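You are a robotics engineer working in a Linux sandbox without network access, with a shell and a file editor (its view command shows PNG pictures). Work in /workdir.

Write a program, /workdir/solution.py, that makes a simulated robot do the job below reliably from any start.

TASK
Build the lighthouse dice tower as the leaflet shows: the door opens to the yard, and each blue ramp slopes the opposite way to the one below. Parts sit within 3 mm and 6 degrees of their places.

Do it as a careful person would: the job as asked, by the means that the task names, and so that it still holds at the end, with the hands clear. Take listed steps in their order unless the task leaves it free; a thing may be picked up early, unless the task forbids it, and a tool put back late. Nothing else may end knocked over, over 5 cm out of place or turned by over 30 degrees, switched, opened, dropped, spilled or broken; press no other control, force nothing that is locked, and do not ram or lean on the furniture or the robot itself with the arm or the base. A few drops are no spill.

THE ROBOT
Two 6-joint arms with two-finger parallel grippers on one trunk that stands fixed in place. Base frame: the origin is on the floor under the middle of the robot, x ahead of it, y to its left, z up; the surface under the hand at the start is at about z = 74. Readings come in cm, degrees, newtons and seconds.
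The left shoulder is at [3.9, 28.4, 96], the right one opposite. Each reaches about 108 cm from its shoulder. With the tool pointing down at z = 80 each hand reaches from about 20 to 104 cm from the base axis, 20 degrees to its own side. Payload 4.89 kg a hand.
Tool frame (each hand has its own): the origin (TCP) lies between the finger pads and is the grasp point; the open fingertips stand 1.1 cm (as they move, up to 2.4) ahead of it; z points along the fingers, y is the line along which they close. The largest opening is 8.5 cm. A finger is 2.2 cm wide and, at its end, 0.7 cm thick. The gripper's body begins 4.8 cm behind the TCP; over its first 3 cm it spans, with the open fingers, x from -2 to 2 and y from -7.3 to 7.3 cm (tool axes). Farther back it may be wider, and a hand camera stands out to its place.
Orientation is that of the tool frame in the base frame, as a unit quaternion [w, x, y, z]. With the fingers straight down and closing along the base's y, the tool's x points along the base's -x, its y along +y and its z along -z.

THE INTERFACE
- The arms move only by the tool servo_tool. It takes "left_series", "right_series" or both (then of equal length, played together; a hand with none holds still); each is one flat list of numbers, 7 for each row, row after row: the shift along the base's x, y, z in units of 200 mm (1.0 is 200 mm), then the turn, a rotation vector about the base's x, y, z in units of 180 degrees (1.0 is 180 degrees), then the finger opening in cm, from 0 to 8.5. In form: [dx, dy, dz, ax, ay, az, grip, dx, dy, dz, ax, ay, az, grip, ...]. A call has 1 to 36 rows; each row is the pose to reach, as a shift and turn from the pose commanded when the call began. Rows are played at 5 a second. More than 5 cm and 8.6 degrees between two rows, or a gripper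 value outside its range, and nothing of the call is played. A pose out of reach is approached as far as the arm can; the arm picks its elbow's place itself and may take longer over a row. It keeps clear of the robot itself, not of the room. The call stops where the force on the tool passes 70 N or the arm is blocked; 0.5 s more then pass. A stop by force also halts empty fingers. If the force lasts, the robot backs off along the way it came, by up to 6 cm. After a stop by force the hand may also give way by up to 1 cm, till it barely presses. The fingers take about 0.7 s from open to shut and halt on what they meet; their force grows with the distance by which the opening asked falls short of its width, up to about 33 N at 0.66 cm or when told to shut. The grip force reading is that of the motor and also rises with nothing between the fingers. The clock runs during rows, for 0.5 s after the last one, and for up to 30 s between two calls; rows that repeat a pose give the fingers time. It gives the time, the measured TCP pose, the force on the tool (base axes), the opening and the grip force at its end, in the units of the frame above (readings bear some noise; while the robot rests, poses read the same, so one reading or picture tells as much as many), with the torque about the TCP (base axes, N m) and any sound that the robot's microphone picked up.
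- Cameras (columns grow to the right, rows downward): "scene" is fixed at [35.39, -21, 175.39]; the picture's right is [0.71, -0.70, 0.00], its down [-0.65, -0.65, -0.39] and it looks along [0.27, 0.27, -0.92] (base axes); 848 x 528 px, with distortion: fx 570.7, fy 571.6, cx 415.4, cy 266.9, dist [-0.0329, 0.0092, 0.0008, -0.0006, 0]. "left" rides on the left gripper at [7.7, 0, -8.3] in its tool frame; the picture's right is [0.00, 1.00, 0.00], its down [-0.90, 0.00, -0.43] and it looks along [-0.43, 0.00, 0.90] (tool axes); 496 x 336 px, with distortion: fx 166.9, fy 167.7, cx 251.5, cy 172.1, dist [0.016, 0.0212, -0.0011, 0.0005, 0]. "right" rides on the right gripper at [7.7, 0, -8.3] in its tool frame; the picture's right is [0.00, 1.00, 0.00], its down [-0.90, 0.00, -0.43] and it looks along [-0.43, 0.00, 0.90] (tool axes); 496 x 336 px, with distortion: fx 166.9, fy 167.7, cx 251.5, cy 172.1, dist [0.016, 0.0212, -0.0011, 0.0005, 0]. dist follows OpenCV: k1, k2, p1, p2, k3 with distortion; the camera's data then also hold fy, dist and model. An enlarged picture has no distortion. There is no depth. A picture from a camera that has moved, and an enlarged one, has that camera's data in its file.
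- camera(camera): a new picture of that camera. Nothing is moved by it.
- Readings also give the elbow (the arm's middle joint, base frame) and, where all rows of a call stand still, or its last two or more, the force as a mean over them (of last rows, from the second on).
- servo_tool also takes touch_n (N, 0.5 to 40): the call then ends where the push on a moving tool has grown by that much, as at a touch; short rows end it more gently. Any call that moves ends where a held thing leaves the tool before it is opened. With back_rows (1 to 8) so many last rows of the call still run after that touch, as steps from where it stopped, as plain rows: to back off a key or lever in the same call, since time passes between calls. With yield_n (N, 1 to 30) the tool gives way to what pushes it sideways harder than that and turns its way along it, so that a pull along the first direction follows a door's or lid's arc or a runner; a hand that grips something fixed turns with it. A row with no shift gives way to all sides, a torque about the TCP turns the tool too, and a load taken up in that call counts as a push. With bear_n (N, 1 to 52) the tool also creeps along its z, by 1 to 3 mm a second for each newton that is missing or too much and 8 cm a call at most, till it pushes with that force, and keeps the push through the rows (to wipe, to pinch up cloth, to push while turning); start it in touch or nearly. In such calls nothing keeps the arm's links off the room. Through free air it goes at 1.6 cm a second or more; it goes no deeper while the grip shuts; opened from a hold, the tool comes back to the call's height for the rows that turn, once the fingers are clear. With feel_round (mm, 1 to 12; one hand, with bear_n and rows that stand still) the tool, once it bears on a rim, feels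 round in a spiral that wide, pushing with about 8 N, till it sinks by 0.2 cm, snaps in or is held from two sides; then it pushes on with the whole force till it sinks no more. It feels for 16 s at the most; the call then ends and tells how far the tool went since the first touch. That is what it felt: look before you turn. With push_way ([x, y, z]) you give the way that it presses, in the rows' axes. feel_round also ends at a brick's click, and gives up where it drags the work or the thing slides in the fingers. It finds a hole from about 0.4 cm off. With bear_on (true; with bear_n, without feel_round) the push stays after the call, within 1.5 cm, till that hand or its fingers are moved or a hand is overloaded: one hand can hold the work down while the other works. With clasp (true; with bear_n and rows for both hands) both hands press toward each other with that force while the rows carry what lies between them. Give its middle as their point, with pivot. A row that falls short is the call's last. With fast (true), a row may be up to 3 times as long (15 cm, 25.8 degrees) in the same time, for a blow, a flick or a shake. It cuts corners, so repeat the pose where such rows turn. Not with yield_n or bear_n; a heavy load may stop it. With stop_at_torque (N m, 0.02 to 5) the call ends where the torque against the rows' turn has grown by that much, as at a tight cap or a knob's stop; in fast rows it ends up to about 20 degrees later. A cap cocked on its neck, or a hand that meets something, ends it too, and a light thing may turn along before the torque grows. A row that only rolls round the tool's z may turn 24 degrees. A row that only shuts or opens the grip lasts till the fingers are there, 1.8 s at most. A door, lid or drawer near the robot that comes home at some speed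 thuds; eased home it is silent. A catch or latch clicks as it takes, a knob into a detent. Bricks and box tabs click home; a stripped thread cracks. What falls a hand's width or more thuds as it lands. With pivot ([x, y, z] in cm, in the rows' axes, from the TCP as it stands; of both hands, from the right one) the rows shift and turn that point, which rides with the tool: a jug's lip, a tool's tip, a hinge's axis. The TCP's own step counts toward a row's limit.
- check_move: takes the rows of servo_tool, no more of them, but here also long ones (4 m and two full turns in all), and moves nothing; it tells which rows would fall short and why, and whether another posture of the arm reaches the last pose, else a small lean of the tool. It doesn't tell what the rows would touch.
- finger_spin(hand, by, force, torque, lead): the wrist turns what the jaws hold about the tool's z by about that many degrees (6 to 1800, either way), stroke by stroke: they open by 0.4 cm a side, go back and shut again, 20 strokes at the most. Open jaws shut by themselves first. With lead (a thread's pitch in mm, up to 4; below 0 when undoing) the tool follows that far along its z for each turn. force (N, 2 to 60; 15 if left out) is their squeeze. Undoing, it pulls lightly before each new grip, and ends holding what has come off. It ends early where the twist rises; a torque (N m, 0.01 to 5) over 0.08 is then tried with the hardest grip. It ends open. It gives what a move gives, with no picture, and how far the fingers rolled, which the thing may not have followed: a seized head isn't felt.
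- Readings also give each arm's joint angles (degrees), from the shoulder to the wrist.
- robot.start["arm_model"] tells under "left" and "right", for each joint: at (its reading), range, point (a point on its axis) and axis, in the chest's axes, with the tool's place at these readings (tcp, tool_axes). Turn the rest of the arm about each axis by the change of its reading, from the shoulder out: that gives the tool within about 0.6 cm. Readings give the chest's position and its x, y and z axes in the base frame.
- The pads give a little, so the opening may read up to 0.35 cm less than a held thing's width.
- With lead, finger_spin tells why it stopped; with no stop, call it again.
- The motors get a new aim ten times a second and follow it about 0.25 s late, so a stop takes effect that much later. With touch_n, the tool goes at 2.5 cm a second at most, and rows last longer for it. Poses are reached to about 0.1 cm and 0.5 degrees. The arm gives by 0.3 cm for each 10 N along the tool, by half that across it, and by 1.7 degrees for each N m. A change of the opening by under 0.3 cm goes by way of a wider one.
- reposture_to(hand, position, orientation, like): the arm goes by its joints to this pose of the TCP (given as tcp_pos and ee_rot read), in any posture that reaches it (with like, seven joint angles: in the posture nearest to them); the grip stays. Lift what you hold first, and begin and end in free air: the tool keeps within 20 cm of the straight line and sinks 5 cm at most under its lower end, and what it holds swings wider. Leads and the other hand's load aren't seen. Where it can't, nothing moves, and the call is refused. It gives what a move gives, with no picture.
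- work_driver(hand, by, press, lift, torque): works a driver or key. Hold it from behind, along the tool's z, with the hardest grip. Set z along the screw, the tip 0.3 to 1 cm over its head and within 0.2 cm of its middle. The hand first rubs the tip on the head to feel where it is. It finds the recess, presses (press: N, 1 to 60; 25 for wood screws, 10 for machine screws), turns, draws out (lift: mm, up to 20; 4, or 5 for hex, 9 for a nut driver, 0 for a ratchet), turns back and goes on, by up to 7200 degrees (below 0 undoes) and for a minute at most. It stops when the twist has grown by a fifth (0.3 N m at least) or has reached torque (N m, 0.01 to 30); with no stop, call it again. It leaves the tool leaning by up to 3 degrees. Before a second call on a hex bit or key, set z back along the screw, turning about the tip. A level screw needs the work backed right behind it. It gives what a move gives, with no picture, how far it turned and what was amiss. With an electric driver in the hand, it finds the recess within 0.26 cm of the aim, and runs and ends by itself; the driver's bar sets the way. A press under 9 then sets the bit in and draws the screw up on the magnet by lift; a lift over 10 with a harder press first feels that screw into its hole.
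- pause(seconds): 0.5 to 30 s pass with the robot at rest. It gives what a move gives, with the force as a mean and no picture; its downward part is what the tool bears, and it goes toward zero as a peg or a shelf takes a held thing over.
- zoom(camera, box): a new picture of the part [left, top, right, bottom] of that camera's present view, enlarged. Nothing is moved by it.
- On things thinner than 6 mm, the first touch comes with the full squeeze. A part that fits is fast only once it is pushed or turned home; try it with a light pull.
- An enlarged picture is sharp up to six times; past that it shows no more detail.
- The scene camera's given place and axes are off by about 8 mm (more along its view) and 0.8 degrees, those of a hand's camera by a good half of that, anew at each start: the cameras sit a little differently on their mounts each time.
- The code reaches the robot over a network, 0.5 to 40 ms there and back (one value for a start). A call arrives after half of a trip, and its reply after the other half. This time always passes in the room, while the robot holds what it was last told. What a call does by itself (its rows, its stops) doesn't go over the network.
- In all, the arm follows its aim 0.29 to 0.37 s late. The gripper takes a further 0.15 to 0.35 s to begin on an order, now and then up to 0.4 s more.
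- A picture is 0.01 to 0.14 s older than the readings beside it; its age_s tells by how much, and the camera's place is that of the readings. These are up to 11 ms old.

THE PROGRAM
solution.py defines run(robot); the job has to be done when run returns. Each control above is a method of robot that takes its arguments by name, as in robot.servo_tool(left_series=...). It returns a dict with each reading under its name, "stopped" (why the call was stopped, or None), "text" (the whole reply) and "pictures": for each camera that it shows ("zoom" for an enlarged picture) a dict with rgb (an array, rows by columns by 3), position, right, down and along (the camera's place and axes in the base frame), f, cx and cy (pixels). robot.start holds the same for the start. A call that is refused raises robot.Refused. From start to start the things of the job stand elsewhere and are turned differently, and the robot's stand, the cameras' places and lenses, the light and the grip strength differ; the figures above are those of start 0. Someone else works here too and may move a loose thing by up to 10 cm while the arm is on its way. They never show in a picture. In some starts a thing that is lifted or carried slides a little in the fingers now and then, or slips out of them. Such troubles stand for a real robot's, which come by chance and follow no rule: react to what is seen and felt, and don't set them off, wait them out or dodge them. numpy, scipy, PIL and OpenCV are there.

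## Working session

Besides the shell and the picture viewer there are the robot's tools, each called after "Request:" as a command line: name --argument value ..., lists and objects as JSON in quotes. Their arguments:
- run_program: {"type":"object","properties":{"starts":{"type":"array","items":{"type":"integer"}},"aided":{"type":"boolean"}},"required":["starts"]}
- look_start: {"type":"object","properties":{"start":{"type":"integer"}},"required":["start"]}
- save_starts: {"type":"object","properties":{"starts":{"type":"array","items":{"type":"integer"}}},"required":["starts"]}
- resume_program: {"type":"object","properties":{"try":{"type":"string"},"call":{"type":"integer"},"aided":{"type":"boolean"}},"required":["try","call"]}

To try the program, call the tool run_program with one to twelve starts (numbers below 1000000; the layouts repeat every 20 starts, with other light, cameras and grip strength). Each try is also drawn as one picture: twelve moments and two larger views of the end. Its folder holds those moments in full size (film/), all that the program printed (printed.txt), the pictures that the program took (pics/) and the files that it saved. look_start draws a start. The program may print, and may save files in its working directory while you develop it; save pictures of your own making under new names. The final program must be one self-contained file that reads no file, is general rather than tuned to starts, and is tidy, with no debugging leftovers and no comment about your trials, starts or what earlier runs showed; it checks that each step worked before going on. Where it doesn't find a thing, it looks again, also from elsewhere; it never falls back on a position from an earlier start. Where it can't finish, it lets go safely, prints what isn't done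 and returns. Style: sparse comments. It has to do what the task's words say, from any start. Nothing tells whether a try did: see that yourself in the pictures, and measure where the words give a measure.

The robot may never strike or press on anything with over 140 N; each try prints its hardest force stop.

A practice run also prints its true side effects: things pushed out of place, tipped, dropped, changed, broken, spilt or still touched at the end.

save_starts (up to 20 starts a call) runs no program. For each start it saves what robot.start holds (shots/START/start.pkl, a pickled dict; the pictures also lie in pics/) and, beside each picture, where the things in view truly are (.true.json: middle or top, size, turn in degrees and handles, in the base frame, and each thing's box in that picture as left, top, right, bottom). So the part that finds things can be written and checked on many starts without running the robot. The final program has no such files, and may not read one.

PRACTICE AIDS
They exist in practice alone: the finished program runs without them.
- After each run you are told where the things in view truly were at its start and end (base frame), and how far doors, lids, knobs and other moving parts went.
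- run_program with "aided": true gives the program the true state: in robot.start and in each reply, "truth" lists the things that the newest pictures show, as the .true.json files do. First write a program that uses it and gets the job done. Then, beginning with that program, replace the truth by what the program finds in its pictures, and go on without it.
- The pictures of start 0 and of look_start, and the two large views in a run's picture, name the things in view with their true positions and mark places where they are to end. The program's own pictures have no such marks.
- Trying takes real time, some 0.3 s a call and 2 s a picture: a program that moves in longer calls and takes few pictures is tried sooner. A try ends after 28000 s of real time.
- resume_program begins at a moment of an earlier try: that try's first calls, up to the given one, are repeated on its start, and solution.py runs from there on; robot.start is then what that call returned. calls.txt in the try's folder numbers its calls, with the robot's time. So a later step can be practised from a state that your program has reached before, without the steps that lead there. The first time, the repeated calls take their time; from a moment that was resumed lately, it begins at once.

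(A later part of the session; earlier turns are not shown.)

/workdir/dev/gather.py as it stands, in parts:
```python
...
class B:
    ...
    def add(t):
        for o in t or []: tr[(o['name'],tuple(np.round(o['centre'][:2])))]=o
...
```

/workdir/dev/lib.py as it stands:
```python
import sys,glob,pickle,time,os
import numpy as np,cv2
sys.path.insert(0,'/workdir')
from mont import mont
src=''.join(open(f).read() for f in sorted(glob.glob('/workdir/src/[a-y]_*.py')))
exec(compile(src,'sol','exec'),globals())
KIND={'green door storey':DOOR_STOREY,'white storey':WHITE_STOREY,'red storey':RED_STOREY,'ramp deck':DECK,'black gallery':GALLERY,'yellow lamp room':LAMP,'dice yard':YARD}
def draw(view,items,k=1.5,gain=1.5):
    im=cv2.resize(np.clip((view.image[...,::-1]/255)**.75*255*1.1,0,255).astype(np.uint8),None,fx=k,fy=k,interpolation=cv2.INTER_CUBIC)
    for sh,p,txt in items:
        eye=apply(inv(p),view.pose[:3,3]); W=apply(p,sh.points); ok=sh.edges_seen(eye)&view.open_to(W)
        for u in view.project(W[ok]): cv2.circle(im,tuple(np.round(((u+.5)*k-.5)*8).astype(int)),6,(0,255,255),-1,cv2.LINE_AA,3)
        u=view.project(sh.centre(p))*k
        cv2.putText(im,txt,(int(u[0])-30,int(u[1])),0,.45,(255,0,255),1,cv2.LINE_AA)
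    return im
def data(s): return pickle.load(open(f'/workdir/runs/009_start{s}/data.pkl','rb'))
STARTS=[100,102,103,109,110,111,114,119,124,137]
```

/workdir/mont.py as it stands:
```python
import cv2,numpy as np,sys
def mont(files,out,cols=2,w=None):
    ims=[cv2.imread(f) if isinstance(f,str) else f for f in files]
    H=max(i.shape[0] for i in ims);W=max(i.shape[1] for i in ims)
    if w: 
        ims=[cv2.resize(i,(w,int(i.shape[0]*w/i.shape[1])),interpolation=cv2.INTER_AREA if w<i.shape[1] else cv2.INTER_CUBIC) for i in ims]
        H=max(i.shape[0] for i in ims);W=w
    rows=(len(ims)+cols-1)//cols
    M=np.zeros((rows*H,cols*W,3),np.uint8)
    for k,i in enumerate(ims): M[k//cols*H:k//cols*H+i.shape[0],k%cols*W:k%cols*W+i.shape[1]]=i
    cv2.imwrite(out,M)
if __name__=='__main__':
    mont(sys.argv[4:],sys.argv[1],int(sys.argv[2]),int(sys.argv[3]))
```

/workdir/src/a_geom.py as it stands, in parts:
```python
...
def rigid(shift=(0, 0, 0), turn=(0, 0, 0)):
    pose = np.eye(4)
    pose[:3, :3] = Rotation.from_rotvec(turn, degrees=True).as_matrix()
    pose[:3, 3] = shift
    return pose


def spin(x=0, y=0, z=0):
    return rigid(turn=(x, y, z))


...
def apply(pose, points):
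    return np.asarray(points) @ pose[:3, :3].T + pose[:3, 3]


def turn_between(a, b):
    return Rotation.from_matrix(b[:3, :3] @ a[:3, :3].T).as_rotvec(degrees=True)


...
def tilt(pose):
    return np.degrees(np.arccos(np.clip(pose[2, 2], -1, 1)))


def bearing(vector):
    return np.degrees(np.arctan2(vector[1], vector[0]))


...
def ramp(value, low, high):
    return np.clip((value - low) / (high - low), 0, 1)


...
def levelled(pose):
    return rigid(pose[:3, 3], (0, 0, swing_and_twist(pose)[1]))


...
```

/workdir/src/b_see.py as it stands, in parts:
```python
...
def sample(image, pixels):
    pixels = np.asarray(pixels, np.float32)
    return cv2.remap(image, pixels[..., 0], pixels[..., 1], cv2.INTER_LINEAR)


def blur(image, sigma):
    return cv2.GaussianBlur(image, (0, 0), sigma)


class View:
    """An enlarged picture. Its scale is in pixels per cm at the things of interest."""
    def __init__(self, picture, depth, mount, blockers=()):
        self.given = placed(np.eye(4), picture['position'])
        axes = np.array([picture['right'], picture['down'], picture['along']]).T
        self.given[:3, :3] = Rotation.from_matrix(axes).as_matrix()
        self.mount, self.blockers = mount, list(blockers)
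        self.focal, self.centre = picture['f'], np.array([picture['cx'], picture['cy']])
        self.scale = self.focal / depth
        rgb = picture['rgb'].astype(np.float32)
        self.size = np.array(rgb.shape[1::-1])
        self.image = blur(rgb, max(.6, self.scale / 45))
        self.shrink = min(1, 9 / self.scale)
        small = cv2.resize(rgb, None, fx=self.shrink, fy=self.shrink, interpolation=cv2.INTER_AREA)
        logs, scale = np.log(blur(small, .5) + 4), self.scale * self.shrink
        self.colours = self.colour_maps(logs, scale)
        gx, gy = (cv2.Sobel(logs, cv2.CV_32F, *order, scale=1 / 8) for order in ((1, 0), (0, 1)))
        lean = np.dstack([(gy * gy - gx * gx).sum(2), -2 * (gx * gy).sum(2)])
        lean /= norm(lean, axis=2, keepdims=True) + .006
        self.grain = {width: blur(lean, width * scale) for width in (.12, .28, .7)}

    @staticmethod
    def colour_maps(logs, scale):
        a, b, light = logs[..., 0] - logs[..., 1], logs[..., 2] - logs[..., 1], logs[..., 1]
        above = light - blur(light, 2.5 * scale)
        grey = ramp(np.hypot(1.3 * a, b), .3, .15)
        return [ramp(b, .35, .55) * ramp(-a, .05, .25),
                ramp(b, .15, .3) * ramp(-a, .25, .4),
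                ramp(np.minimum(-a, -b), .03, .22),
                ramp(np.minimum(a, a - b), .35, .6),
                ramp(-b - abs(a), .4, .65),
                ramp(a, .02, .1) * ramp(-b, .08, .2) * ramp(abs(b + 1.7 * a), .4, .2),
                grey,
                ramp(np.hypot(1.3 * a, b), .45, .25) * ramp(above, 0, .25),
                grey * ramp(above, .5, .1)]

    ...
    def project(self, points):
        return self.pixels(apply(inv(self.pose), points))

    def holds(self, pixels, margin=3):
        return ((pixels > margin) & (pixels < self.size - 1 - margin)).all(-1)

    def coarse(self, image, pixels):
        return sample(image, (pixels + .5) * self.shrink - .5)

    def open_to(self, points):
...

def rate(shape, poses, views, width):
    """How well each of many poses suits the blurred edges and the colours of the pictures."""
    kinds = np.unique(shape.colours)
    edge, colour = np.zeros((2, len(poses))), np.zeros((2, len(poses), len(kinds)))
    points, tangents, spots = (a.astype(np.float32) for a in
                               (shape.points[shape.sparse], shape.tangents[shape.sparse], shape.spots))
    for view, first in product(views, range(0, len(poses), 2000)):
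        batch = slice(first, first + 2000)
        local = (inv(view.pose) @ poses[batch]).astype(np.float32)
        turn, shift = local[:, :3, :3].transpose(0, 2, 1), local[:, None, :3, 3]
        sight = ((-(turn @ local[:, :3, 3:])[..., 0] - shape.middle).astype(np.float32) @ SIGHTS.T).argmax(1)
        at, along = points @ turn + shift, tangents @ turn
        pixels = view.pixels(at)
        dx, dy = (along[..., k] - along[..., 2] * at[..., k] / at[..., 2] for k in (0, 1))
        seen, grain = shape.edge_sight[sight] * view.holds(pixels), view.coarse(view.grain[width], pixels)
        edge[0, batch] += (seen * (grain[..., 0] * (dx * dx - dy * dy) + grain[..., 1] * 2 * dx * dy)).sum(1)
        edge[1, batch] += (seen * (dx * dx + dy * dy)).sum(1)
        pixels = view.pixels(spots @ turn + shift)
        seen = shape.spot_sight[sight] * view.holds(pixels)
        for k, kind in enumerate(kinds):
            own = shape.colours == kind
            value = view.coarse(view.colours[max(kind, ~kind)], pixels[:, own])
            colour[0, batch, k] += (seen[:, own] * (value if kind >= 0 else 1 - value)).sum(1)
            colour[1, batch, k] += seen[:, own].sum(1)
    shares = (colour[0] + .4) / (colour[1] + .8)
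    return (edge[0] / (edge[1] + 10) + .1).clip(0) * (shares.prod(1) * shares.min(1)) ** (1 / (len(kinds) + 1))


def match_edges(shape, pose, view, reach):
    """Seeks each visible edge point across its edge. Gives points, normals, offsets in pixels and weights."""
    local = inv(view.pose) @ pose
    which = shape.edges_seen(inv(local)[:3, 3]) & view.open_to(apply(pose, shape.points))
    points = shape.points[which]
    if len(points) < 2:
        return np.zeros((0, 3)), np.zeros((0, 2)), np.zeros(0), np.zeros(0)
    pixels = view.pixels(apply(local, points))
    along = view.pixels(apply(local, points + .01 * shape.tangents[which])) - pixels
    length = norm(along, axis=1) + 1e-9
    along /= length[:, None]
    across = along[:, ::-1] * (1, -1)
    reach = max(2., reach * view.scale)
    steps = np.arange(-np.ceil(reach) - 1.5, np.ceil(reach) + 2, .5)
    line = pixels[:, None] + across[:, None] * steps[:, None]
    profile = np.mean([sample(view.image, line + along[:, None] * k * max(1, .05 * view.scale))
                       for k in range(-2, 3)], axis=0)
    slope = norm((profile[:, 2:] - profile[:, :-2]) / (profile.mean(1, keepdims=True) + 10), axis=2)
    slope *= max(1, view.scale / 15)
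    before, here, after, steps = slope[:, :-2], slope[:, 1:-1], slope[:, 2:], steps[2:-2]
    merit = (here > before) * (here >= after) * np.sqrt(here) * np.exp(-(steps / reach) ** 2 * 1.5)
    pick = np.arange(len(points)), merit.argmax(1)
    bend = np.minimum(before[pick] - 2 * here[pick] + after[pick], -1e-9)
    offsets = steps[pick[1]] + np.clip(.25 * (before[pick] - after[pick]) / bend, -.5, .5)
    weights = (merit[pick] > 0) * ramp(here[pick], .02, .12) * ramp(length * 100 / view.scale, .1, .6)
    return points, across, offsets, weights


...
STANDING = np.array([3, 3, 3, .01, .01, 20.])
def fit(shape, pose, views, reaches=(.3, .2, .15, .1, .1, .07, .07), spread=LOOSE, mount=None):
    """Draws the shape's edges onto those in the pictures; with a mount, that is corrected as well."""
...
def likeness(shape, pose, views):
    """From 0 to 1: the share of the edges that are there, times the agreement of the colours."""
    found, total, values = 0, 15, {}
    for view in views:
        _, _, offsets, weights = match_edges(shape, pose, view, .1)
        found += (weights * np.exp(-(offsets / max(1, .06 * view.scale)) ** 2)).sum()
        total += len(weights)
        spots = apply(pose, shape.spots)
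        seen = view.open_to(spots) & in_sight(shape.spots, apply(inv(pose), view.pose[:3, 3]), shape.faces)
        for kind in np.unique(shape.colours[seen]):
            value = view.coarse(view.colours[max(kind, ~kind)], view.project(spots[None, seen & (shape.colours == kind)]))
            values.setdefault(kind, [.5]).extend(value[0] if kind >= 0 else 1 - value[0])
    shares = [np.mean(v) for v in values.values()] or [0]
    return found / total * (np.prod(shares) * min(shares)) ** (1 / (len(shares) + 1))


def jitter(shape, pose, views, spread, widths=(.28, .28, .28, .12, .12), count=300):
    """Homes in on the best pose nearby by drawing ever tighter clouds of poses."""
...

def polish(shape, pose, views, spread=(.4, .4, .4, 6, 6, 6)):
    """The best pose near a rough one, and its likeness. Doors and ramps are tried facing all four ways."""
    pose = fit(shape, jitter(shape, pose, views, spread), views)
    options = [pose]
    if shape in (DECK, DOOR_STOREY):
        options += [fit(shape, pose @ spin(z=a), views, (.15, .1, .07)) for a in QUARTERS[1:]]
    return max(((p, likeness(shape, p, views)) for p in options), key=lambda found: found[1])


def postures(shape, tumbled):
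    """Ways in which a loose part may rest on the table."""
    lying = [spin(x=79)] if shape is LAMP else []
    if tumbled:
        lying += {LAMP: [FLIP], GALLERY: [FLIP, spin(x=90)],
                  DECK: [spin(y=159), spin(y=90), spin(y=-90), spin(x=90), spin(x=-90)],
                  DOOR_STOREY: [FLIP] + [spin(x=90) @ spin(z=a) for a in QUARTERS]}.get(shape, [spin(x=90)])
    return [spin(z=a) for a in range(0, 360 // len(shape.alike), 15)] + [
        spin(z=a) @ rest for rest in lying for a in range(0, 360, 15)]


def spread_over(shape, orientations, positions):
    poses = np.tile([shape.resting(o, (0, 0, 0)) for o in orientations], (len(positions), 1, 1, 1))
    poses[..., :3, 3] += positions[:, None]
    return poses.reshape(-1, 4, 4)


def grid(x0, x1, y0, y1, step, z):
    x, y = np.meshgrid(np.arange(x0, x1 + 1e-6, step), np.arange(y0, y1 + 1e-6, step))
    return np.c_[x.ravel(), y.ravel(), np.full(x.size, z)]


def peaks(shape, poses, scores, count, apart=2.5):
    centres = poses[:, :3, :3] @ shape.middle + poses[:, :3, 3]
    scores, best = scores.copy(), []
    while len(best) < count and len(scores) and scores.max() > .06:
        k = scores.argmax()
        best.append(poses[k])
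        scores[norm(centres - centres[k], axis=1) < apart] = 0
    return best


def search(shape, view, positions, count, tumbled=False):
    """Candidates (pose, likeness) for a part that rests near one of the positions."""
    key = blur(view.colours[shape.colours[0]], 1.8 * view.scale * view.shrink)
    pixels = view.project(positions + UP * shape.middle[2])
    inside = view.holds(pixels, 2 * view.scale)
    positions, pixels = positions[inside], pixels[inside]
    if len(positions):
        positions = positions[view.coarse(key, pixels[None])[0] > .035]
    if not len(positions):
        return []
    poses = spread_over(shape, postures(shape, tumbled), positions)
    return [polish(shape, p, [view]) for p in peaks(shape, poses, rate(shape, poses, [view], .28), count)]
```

View /workdir/pics/a.png

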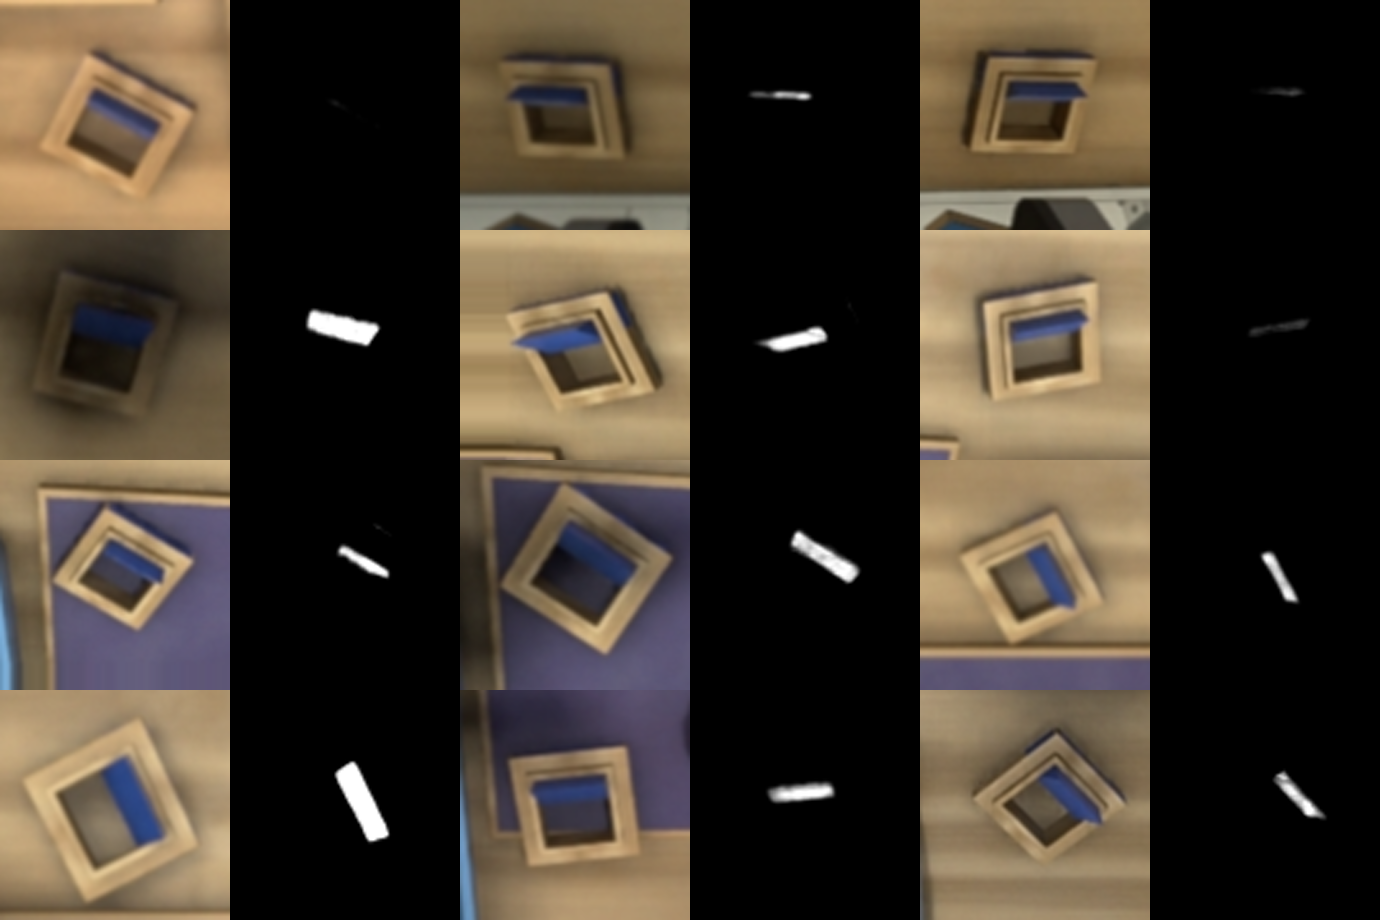

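```bash
cd /workdir; python3 - <<'E'
import re
s=open('src/b_see.py').read()
a=s.index('def rate(');b=s.index('def match_edges')
s=s[:a]+'''def rate(shape, poses, views, width):
    """How well each of many poses suits the blurred edges and the colours of the pictures."""
    kinds = np.unique(shape.colours)
    edge, colour = np.zeros((2, len(poses))), np.zeros((2, len(poses), len(kinds)))
    points, tangents, spots = (np.c_[a, np.full(len(a), w)].T.astype(np.float32) for a, w in
                               ((shape.points[shape.sparse], 1), (shape.tangents[shape.sparse], 0), (shape.spots, 1)))
    for view, first in product(views, range(0, len(poses), 500)):
        batch = slice(first, first + 500)
        local = (inv(view.pose) @ poses[batch])[:, :3].astype(np.float32)
        eyes = -(local[:, :, :3] * local[:, :, 3:]).sum(1) - shape.middle.astype(np.float32)
        sight = (eyes @ SIGHTS.T).argmax(1)
        (x, y, z), (dx, dy, dz), (sx, sy, sz) = ((local.transpose(1, 0, 2).reshape(-1, 4) @ a).reshape(3, len(local), -1)
                                                 for a in (points, tangents, spots))
        x, y, sx, sy = x / z, y / z, sx / sz, sy / sz
        dx, dy = dx - dz * x, dy - dz * y
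        (along, askew), inside = view.look_up(view.grain[width], x, y)
        seen = shape.edge_sight[sight] * inside
        edge[0, batch] += (seen * (along * (dx * dx - dy * dy) + askew * 2 * dx * dy)).sum(1)
        edge[1, batch] += (seen * (dx * dx + dy * dy)).sum(1)
        seen = shape.spot_sight[sight]
        for k, kind in enumerate(kinds):
            own = shape.colours == kind
            (value,), inside = view.look_up([view.colour(kind)], sx[:, own], sy[:, own])
            colour[:, batch, k] += (seen[:, own] * inside * value).sum(1), (seen[:, own] * inside).sum(1)
    return (edge[0] / (edge[1] + 10) + .1).clip(0) * agreement((colour[0] + .4) / (colour[1] + .8))


def agreement(shares):
    return (shares.prod(-1) * shares.min(-1)) ** (1 / (shares.shape[-1] + 1))


'''+s[b:]
s=s.replace('''    def coarse(self, image, pixels):
        return sample(image, (pixels + .5) * self.shrink - .5)
''','''    def colour(self, kind):
        return self.colours[kind] if kind >= 0 else 1 - self.colours[~kind]

    def look_up(self, maps, x, y):
        """The maps' values along the rays (x, y, 1), and whether those lie in the picture."""
        u, v = (a * float(self.focal * self.shrink) + float((c + .5) * self.shrink - .5)
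                for a, c in zip((x, y), self.centre))
        inside = (u > 1) & (v > 1) & (u < maps[0].shape[1] - 2) & (v < maps[0].shape[0] - 2)
        return [cv2.remap(m, u, v, cv2.INTER_LINEAR) for m in maps], inside

    def value_at(self, image, points):
        x, y, z = apply(inv(self.pose), points).T[:, None].astype(np.float32)
        return self.look_up([image], x / z, y / z)[0][0][0]
''')
s=s.replace('''        lean = np.dstack([(gy * gy - gx * gx).sum(2), -2 * (gx * gy).sum(2)])
        lean /= norm(lean, axis=2, keepdims=True) + .006
        self.grain = {width: blur(lean, width * scale) for width in (.12, .28, .7)}
''','''        lean = (gy * gy - gx * gx).sum(2), -2 * (gx * gy).sum(2)
        lean = [a / (np.hypot(*lean) + .006) for a in lean]
        self.grain = {width: [blur(a, width * scale) for a in lean] for width in (.12, .28, .7)}
''')
s=s.replace('''        return [ramp(b, .35, .55) * ramp(-a, .05, .25),
''','''        sliver = ramp(b - a / 2 - blur(b - a / 2, scale), .15, .4) * ramp(b - a / 2, .05, .25)
        return [np.maximum(ramp(b, .35, .55) * ramp(-a, .05, .25), sliver),
''')
s=s.replace('''            value = view.coarse(view.colours[max(kind, ~kind)], view.project(spots[None, seen & (shape.colours == kind)]))
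            values.setdefault(kind, [.5]).extend(value[0] if kind >= 0 else 1 - value[0])
    shares = [np.mean(v) for v in values.values()] or [0]
    return found / total * (np.prod(shares) * min(shares)) ** (1 / (len(shares) + 1))
''','''            values.setdefault(kind, [.5]).extend(view.value_at(view.colour(kind), spots[seen & (shape.colours == kind)]))
    return found / total * agreement(np.array([np.mean(v) for v in values.values()] or [0]))
''')
a=s.index('def polish(');b=s.index('def postures')
s=s[:a]+'''def polish(shape, pose, views):
    """The best pose near a rough one, and its likeness. Doors and ramps are tried facing all four ways."""
    options = [fit(shape, jitter(shape, pose, views, (.4, .4, .4, 6, 6, 6)), views)]
    if tilt(pose) < 25:
        options.append(fit(shape, jitter(shape, levelled(pose), views, (.4, .4, .4, 0, 0, 6)), views))
    found = [(p, likeness(shape, p, views)) for p in options]
    if shape in (DECK, DOOR_STOREY):
        best = max(found, key=lambda f: f[1])[0]
        options = [fit(shape, best @ spin(z=a), views, (.15, .1, .07)) for a in QUARTERS[1:]]
        found += [(p, likeness(shape, p, views)) for p in options]
    return max(found, key=lambda f: f[1])


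'''+s[b:]
a=s.index('def search(')
s=s[:a]+'''def search(shape, view, positions, count, tumbled=False):
    """Candidates (pose, likeness) for a part that rests near one of the positions."""
    positions = positions[view.holds(view.project(positions + UP * shape.middle[2]), 2 * view.scale)]
    for kind in np.unique(shape.colours[shape.colours >= 0]):
        if len(positions) and kind != YELLOW:
            nearby = blur(view.colour(kind), 1.8 * view.scale * view.shrink)
            positions = positions[view.value_at(nearby, positions + UP * shape.middle[2]) > .035]
    if not len(positions):
        return []
    poses = spread_over(shape, postures(shape, tumbled), positions)
    return [polish(shape, p, [view]) for p in peaks(shape, poses, rate(shape, poses, [view], .28), count)]
'''
s=s.replace("def peaks(shape, poses, scores, count, apart=2.5):","def peaks(shape, poses, scores, count, apart=3.5):")
open('src/b_see.py','w').write(s)
E
cd dev; export OMP_NUM_THREADS=1 OPENBLAS_NUM_THREADS=1; (python3 t1.py 102 103 109 110 111 > o1.txt &  python3 -m cProfile -o prof t1.py 114 119 124 137 > o2.txt; wait); cat o1.txt o2.txt | grep -v "white st\|red stor\|green do"| sed 's/np.float64//g;s/array//g;s/[()]//g;s/  */ /g'; python3 -c "
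import pstats;pstats.Stats('prof').sort_stats('tottime').print_stats(8)" | tail -12
```

```text
== 102 22.2
 ramp dec [51.1, 41.0, 76.5] 0 [0.72, 0.69] [ 0.3, -0.1, -1.2], 1, 0
 ramp dec [46.1, -24.1, 76.1] 12 [0.7] [ 0.1, -0.5, -0.5], 12, 0
 ramp dec [43.3, 1.9, 75.6] 0 [0.72, 0.62] [ 0.2, -0.2, -1.5], 1, 0
 black ga [68.5, 5.7, 75.3] 0 [0.54, 0.47, 0.35, 0.34] [ 0.3, -0.2, -1.6], 1, 0
 yellow l [84.0, -24.0, 76.6] 0 [0.6, 0.6] [ 0.7, -0.5, -1.2], 0, 171
 false ['green', 0.2, [54. , -4.1, 74.7], 'white', 0.29, [102.3, 54.3, 78.2], 'red s', 0.3, [58.3, 47.4, 76.8], 'ramp ', 0.41, [57.1, 12. , 74.5], 'black', 0.38, [51.1, 25.6, 74.2], 'lamp ', 0.34, [ 86.9, -24.7, 75.7]]
== 103 40.3
 ramp dec [52.9, -6.3, 75.6] 0 [0.65, 0.54, 0.46] [-0.1, 0.4, 0.4], 0, 0
 ramp dec [50.3, -22.5, 75.6] 0 [0.56, 0.55] [-0.1, 0.5, 0.5], 2, 0
 ramp dec [62.3, -31.1, 76.5] 0 [0.66, 0.6] [ 0.1, 0.3, -0.2], 2, 0
 black ga [70.1, 23.9, 76.2] 0 [0.6, 0.46] [ 0.5, -0.1, 0.2], 7, -93
 yellow l [80.1, 6.8, 76.6] 0 [0.66, 0.59, 0.56] [ 0.9, -0.1, -0.1], 1, 142
 false ['green', 0.22, [56.5, 7.5, 76. ], 'white', 0.4, [71.1, 23.9, 75.2], 'red s', 0.34, [83.4, 5.6, 73.9], 'ramp ', 0.47, [65.6, 6.6, 78. ], 'black', 0.33, [90.7, 22.1, 74.6], 'lamp ', 0.3, [60.3, 28.6, 77.3]]
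== 109 56.5
 ramp dec [68.6, 9.2, 75.6] 0 [0.58, 0.44] [0.6, 0.1, 0.5], 7, 0
 ramp dec [43.7, -23.1, 75.6] 0 [0.7] [-0.2, -0.3, -0.8], 1, 0
 ramp dec [67.9, -31.2, 76.5] 0 [0.73] [-0.5, -0.3, -0.1], 2, -1
 black ga [73.4, 29.6, 75.5] 4 [0.49, 0.44] [ 0.8, 0.4, -0.6], 7, -90
 yellow l [68.0, -18.6, 77.5] 0 [0.49] [-0.2, -0.3, -0.2], 0, 30
 false ['green', 0.29, [70.1, -6. , 78.6], 'white', 0.31, [ 88.6, -19.9, 75.9], 'red s', 0.29, [ 69.1, -18.9, 74.8], 'ramp ', 0.44, [55.5, 5.2, 78.6], 'black', 0.34, [ 57.2, -16.1, 76.4], 'lamp ', 0.29, [45.5, 24.3, 77.2]]
== 110 74.6
 ramp dec [43.4, 26.4, 75.6] 0 [0.46] [ 0.1, -0.5, 0.1], 4, 0
 ramp dec [82.7, -28.4, 75.6] 0 [0.58, 0.5] [-0.3, -0.3, 0.5], 1, 1
 ramp dec [76.8, -2.3, 75.6] 0 [0.63, 0.59, 0.54, 0.51] [-0.6, -0.3, 0.5], 1, 1
 black ga [72.9, 32.0, 76.2] 0 [0.49, 0.49] [ 0.4, -0.6, -0.2], 0, -1
 yellow l [47.3, -11.5, 76.6] 0 [0.7] [-0.4, -0.3, 0.2], 1, 91
 false ['green', 0.22, [ 53. , -34.3, 77.2], 'white', 0.29, [85.1, -6.8, 76.6], 'red s', 0.26, [ 47.5, -10.7, 75.5], 'ramp ', 0.43, [59.7, 5.5, 78.8], 'black', 0.31, [ 61.1, -24.8, 74.5], 'lamp ', 0.21, [60.3, 18. , 78.4]]
== 111 90.7
 ramp dec [62.7, 26.9, 76.5] 0 [0.71, 0.67] [-0.7, 0. , -0.3], 1, -1
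 ramp dec [50.8, -11.8, 75.6] 0 [0.67, 0.39] [-0.3, -0.1, -0.8], 1, 0
 ramp dec [90.2, -22.3, 75.6] 0 [0.6, 0.43] [-0.2, -0.4, -0.4], 1, -1
 black ga [77.8, 17.1, 75.8] 13 [0.56, 0.49] [-1. , 0.1, 0.2], 13, 90
 yellow l [77.9, -2.5, 76.6] 0 [0.66, 0.58, 0.53, 0.44, 0.24, 0.15] [-0.9, -0.1, 0. ], 0, 28
 false ['white', 0.3, [61.7, 50.8, 74.6], 'red s', 0.32, [78. , -3.8, 75.3], 'ramp ', 0.44, [66.7, 12.1, 74.3], 'black', 0.37, [ 56.6, -30.7, 73.7], 'green', 0.3, [ 63.4, -25.1, 79.9], 'lamp ', 0.3, [76.3, 26.5, 79.1]]
== 114 20.4
 ramp dec [69.4, 1.0, 75.6] 0 [0.69, 0.67, 0.54, 0.23] [ 0.6, -0.1, -0.1], 2, 0
 ramp dec [67.3, -9.5, 76.5] 0 [0.54, 0.46] [ 0.4, -0.2, -0.5], 1, 1
 ramp dec [68.0, -27.3, 76.5] 0 [0.64] [ 0.7, -0.1, -1.1], 2, 0
 black ga [62.0, 22.9, 76.2] 0 [0.62, 0.61] [ 0.7, -0.1, 0. ], 2, -90
 yellow l [63.7, -18.2, 77.5] 0 [0.54, 0.3] [ 0.6, 0. , -0.7], 1, -28
 false ['white', 0.33, [79.4, 4.7, 77.4], 'red s', 0.37, [ 65.7, -17.7, 75.9], 'ramp ', 0.41, [57.6, 11.8, 75.1], 'black', 0.32, [77.6, 25.5, 76.8], 'lamp ', 0.26, [63.4, 37.1, 77. ], 'green', 0.18, [99.4, 14.7, 74.7]]
== 119 38.8
 ramp dec [78.4, 2.0, 75.6] 0 [0.66, 0.65, 0.6, 0.59] [ 0. , -0.4, 0.2], 1, 0
 ramp dec [78.6, -9.5, 76.2] 13 [0.68, 0.59, 0.52] [ 0.1, -0.4, 0.2], 14, 1
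 ramp dec [54.0, -28.0, 75.6] 0 [0.45, 0.45] [ 0.7, -0.2, -0.5], 3, 0
 black ga [67.1, 22.3, 76.2] 0 [0.55, 0.5] [ 0.3, -0.5, -0.6], 7, 90
 yellow l [72.4, -32.1, 77.5] 0 [0.65, 0.5] [ 0.5, -0.3, -0.1], 2, -93
 false ['white', 0.34, [87.4, -9.9, 78.2], 'red s', 0.32, [ 74.5, -33.4, 75. ], 'ramp ', 0.39, [65.8, 7.2, 77.6], 'black', 0.38, [61.7, 32.6, 73.1], 'lamp ', 0.24, [47.6, 17.5, 77.7], 'green', 0.16, [ 54.1, -16.9, 76. ]]
== 124 56.0
 ramp dec [73.1, 3.0, 75.6] 0 [0.68, 0.65, 0.64, 0.41, 0.37] [-0.3, -0.5, 0.6], 2, 0
 ramp dec [60.8, -22.3, 76.5] 0 [0.68, 0.68] [ 0.7, -0.1, -0.5], 1, 0
 ramp dec [75.9, -29.9, 76.4] 20 [0.71, 0.64] [ 0.9, -0.3, -0.8], 18, 0
 black ga [77.6, 36.1, 75.8] 14 [0.45, 0.4] [-0.2, -0.2, 0.1], 13, 95
 yellow l [72.0, -16.3, 77.5] 0 [0.64, 0.47] [ 0.8, 0.1, -0.4], 7, 29
 false ['white', 0.29, [89.7, 8.7, 73.5], 'red s', 0.3, [ 75.1, -15.7, 73.1], 'ramp ', 0.45, [60.7, 5.5, 78.6], 'black', 0.36, [70.3, 19.2, 76.3], 'lamp ', 0.23, [62.3, 27. , 77.1], 'green', 0.21, [105.8, 4.1, 75.2]]
== 137 76.3
 ramp dec [94.5, 27.5, 75.6] 0 [0.71] [ 0.2, 0.8, -0.2], 0, 1
 ramp dec [79.6, -19.2, 76.5] 0 [0.7, 0.68] [-0.4, 0.3, 0.6], 0, 0
 ramp dec [98.0, -32.5, 75.6] 0 [0.7] [-0.1, 0.3, 0.1], 1, 0
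 black ga [82.2, 8.6, 75.9] 15 [0.58, 0.55, 0.52] [ 0.5, 0.7, -0.7], 15, -179
 yellow l [67.2, -18.0, 77.5] 0 [0.53, 0.16] [-0.2, 0.3, 0.4], 1, -79
 false ['white', 0.35, [66.3, 53.2, 77.5], 'red s', 0.31, [ 68.4, -17.4, 74.8], 'ramp ', 0.46, [ 68.1, -10.2, 76.1], 'black', 0.36, [ 68.4, -37.5, 77.2], 'green', 0.26, [81.8, -1.5, 76.1], 'lamp ', 0.24, [67.2, 27.8, 76.5]]

   ncalls  tottime  percall  cumtime  percall filename:lineno(function)
    82167   14.095    0.000   14.095    0.000 {remap}
     4299   10.899    0.003   33.685    0.008 sol:348(rate)
   234552    6.713    0.000    6.713    0.000 {method 'reduce' of 'numpy.ufunc' objects}
     8308    6.697    0.001   21.565    0.003 sol:379(match_edges)
    17778    5.053    0.000    6.263    0.000 sol:135(in_sight)
     1244    2.853    0.002   26.751    0.022 sol:411(fit)
    34904    2.557    0.000    3.123    0.000 sol:359(<genexpr>)
      432    2.237    0.005    2.237    0.005 {GaussianBlur}
```

```bash
cd /workdir; cat >> src/b_see.py <<'E'


def search_large(shape, views, positions, turns):
    """The best (pose, likeness) of a thing that stands flat and may span several pictures."""
    poses = np.array([rigid(turn=(0, 0, a)) for a in turns])[None].repeat(len(positions), 0)
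    poses[..., :3, 3] = positions[:, None]
    poses = poses.reshape(-1, 4, 4)
    rough = peaks(shape, poses, rate(shape, poses, views, .7), 3)
    fine = [jitter(shape, p, views, (1, 1, .3, 0, 0, 4), (.7, .7, .7, .28, .28)) for p in rough]
    return max(((p, rate(shape, p[None], views, .28)[0]) for p in fine), key=lambda f: f[1], default=(None, 0))
E
cat > dev/t3.py <<'E'
from lib import *
out={}
for s in map(int,sys.argv[1:]):
    t=time.time()
    shots,tr=data(s); mounts={h:np.eye(4) for h in HANDS}
    V=[View(x['pic'],45,mounts[x['hand']]) for x in shots if x['tag']=='survey']
    pos=grid(36,96,-40,40,1.2,74)
    keep=np.max([v.value_at(blur(v.colour(BLUE),1.8*v.scale*v.shrink),pos+UP*2.5) for v in V],0)>.15
    y,l=search_large(YARD,V,pos[keep],range(0,360,12))
    t1=time.time()-t
    lf,ll=search_large(LEAFLET,V,grid(66,104,-36,36,1.5,74),range(-30,31,6))
    o=[o for o in tr if o['name']=='dice yard'][0]; O=np.add(o['centre'],[0,5.5,-1.9])
    print('==',s,keep.sum(),round(t1,1),round(time.time()-t,1),(y[:3,3]-O).round(2),round(bearing(y[:,0]),1),round(l,2),'leaf',lf[:3,3].round(1),round(bearing(lf[:,0])),round(ll,2),[(o['centre'],o['yaw']) for o in tr if 'leaflet' in o['name']])
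    mont([draw(v,[(YARD,y,''),(LEAFLET,lf,'')]) for v in V],'../pics/a.png',2,600)
    for h in HANDS:
        C=[View(x['pic'],norm(x['pic']['position']-O),mounts[h]) for x in shots if x['tag']=='cal' and x['hand']==h]
        p=jitter(YARD,levelled(y),C[:1],(.5,.5,.5,0,0,1)); p=fit(YARD,p,C[:1],spread=STANDING)
        for n in (2,4):
            p=fit(YARD,p,C[:n],(1,1,.7,.5,.4,.3,.2,.15,.1,.1,.07,.07),STANDING,mounts[h])
        print('  ',h,(p[:3,3]-O).round(3),round(bearing(p[:,0]),2),[round(likeness(YARD,p,[c]),2) for c in C],mounts[h][:3,3].round(2),turn_between(np.eye(4),mounts[h]).round(2))
    pickle.dump(mounts,open(f'm{s}.pkl','wb'))
E
cd dev; export OMP_NUM_THREADS=1 OPENBLAS_NUM_THREADS=1; (python3 t3.py 102 103 109 110 111 > o1.txt &  python3 t3.py 114 119 124 137 100 > o2.txt; wait); cat o1.txt o2.txt | sed 's/np.float64//g;s/array//g;s/[()]//g;s/  */ /g'
```

```text
== 102 171 1.7 3.0 [ 0.11 -0.24 -1.19] -89.8 0.66 leaf [75.1 10.2 74. ] 1 0.52 [[84.7, 11.0, 87.3], -89.0]
 left [-0.05 -0.004 -0.02 ] -90.31 [0.74, 0.69, 0.72, 0.63] [-0.11 0.51 -1.35] [0.33 0.15 0.25]
 right [-0.062 -0.057 0.114] -90.43 [0.74, 0.71, 0.61, 0.6] [ 0.02 0.23 -0.55] [0.28 0.38 0.68]
== 103 236 1.8 3.2 [0.04 0.01 0.86] -91.1 0.6 leaf [87.7 4.1 74.8] -1 0.53 []
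 left [-0.029 0.087 -0.075] -89.55 [0.7, 0.68, 0.74, 0.67] [ 0.55 -0.16 0.01] [ 0.61 -0.36 -0.24]
 right [ 0.015 0.097 -0.016] -90.25 [0.72, 0.75, 0.62, 0.7] [-0.21 -0.2 0.26] [-0.09 -0.18 0.03]
== 109 120 1.2 2.1 [ 0.65 -0.32 -0.1 ] -91.0 0.5 leaf [75.8 -1.2 75.2] -4 0.46 [[85.2, -1.4, 87.3], -93.0]
 left [ 0.041 0.046 -0.037] -90.71 [0.65, 0.66, 0.68, 0.69] [ 0.22 -0.36 0.47] [ 0.6 -0.58 0.91]
 right [-0.028 0.069 0.009] -90.43 [0.72, 0.65, 0.61, 0.71] [0.26 0.31 0.09] [ 0.08 0.1 -0.04]
== 110 107 1.2 2.3 [-0.56 -0.56 0.62] -90.4 0.57 leaf [82.3 -0.3 74.8] 0 0.6 [[92.3, 0.2, 87.3], -89.0]
 left [ 0.024 -0.002 -0.073] -90.37 [0.69, 0.62, 0.72, 0.7] [ 0.54 -0.11 0.14] [ 0.11 -0.04 -0.11]
 right [ 0.031 -0.019 0.095] -90.43 [0.71, 0.65, 0.6, 0.65] [0.25 0.34 0.49] [ 0.35 -0.25 0.95]
== 111 214 1.4 2.5 [-0.81 -0.18 -0.17] -88.9 0.57 leaf [84.8 4.6 74.4] 7 0.5 [[95.0, 6.5, 87.3], -83.0]
 left [ 0.057 -0.048 0.018] -90.52 [0.69, 0.71, 0.71, 0.73] [-0.11 0.41 0.55] [-0.5 -0.14 0.35]
 right [ 0.077 -0.056 0.191] -90.58 [0.68, 0.64, 0.5, 0.67] [ 0.27 0.51 -0.17] [ 0.22 -0.07 0.38]
== 114 402 2.2 3.4 [ 0.64 -0.42 -0.37] -90.6 0.64 leaf [76.4 12.6 74. ] 2 0.5 [[85.3, 13.1, 87.3], -88.0]
 left [ 0.101 -0.071 -0.037] -90.2 [0.7, 0.69, 0.72, 0.65] [ 0.16 -0.05 -0.19] [ 0.67 -0.1 0.08]
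 right [ 0.127 -0.032 0.025] -90.48 [0.73, 0.69, 0.6, 0.7] [ 0.31 0.35 -0.85] [ 0.61 -0.56 0.62]
== 119 146 1.5 2.8 [-0.06 -0.46 0.32] -89.5 0.64 leaf [86. -2.2 74.7] 5 0.56 []
 left [ 0.074 -0.032 -0.095] -90.32 [0.68, 0.67, 0.69, 0.71] [ 0.2 -0.02 0.05] [-0.01 0.06 0.67]
 right [ 0.1 -0.018 0.008] -90.41 [0.69, 0.67, 0.55, 0.65] [ 0.03 0.22 -0.08] [0.75 0.09 0.61]
== 124 156 1.2 2.4 [-0.3 -0.61 0.54] -89.8 0.6 leaf [80.2 6.1 74.5] 3 0.56 []
 left [ 0.106 0.006 -0.026] -90.53 [0.67, 0.69, 0.68, 0.69] [-0.07 0.29 0.71] [0.21 0.34 0.57]
 right [0.079 0.033 0.033] -90.75 [0.75, 0.66, 0.59, 0.73] [ 0.35 -0.25 -0.3 ] [ 0.13 -0.49 0.63]
== 137 246 1.4 2.6 [ 0.19 0.73 -0.39] -90.2 0.56 leaf [91.5 0. 74.6] 3 0.48 []
 left [ 0.059 -0.041 0.001] -90.06 [0.59, 0.74, 0.7, 0.68] [-0.45 0.35 -0.56] [ 0.45 -0.5 0.53]
 right [ 0.051 -0.04 -0.007] -89.93 [0.71, 0.73, 0.62, 0.66] [-0.09 0.25 0.49] [ 0.27 -0.22 -0.01]
== 100 163 1.4 2.6 [-0.4 -0.45 0.5 ] -90.3 0.63 leaf [86.8 0.9 73.7] 2 0.54 []
 left [ 0.139 -0.004 -0.097] -90.58 [0.69, 0.73, 0.74, 0.61] [0.3 0.01 0.66] [-0.01 -0.24 0.18]
 right [0.119 0. 0.189] -90.55 [0.64, 0.66, 0.6, 0.7] [0.35 0.47 0.32] [ 0.15 -0.44 0.49]
```

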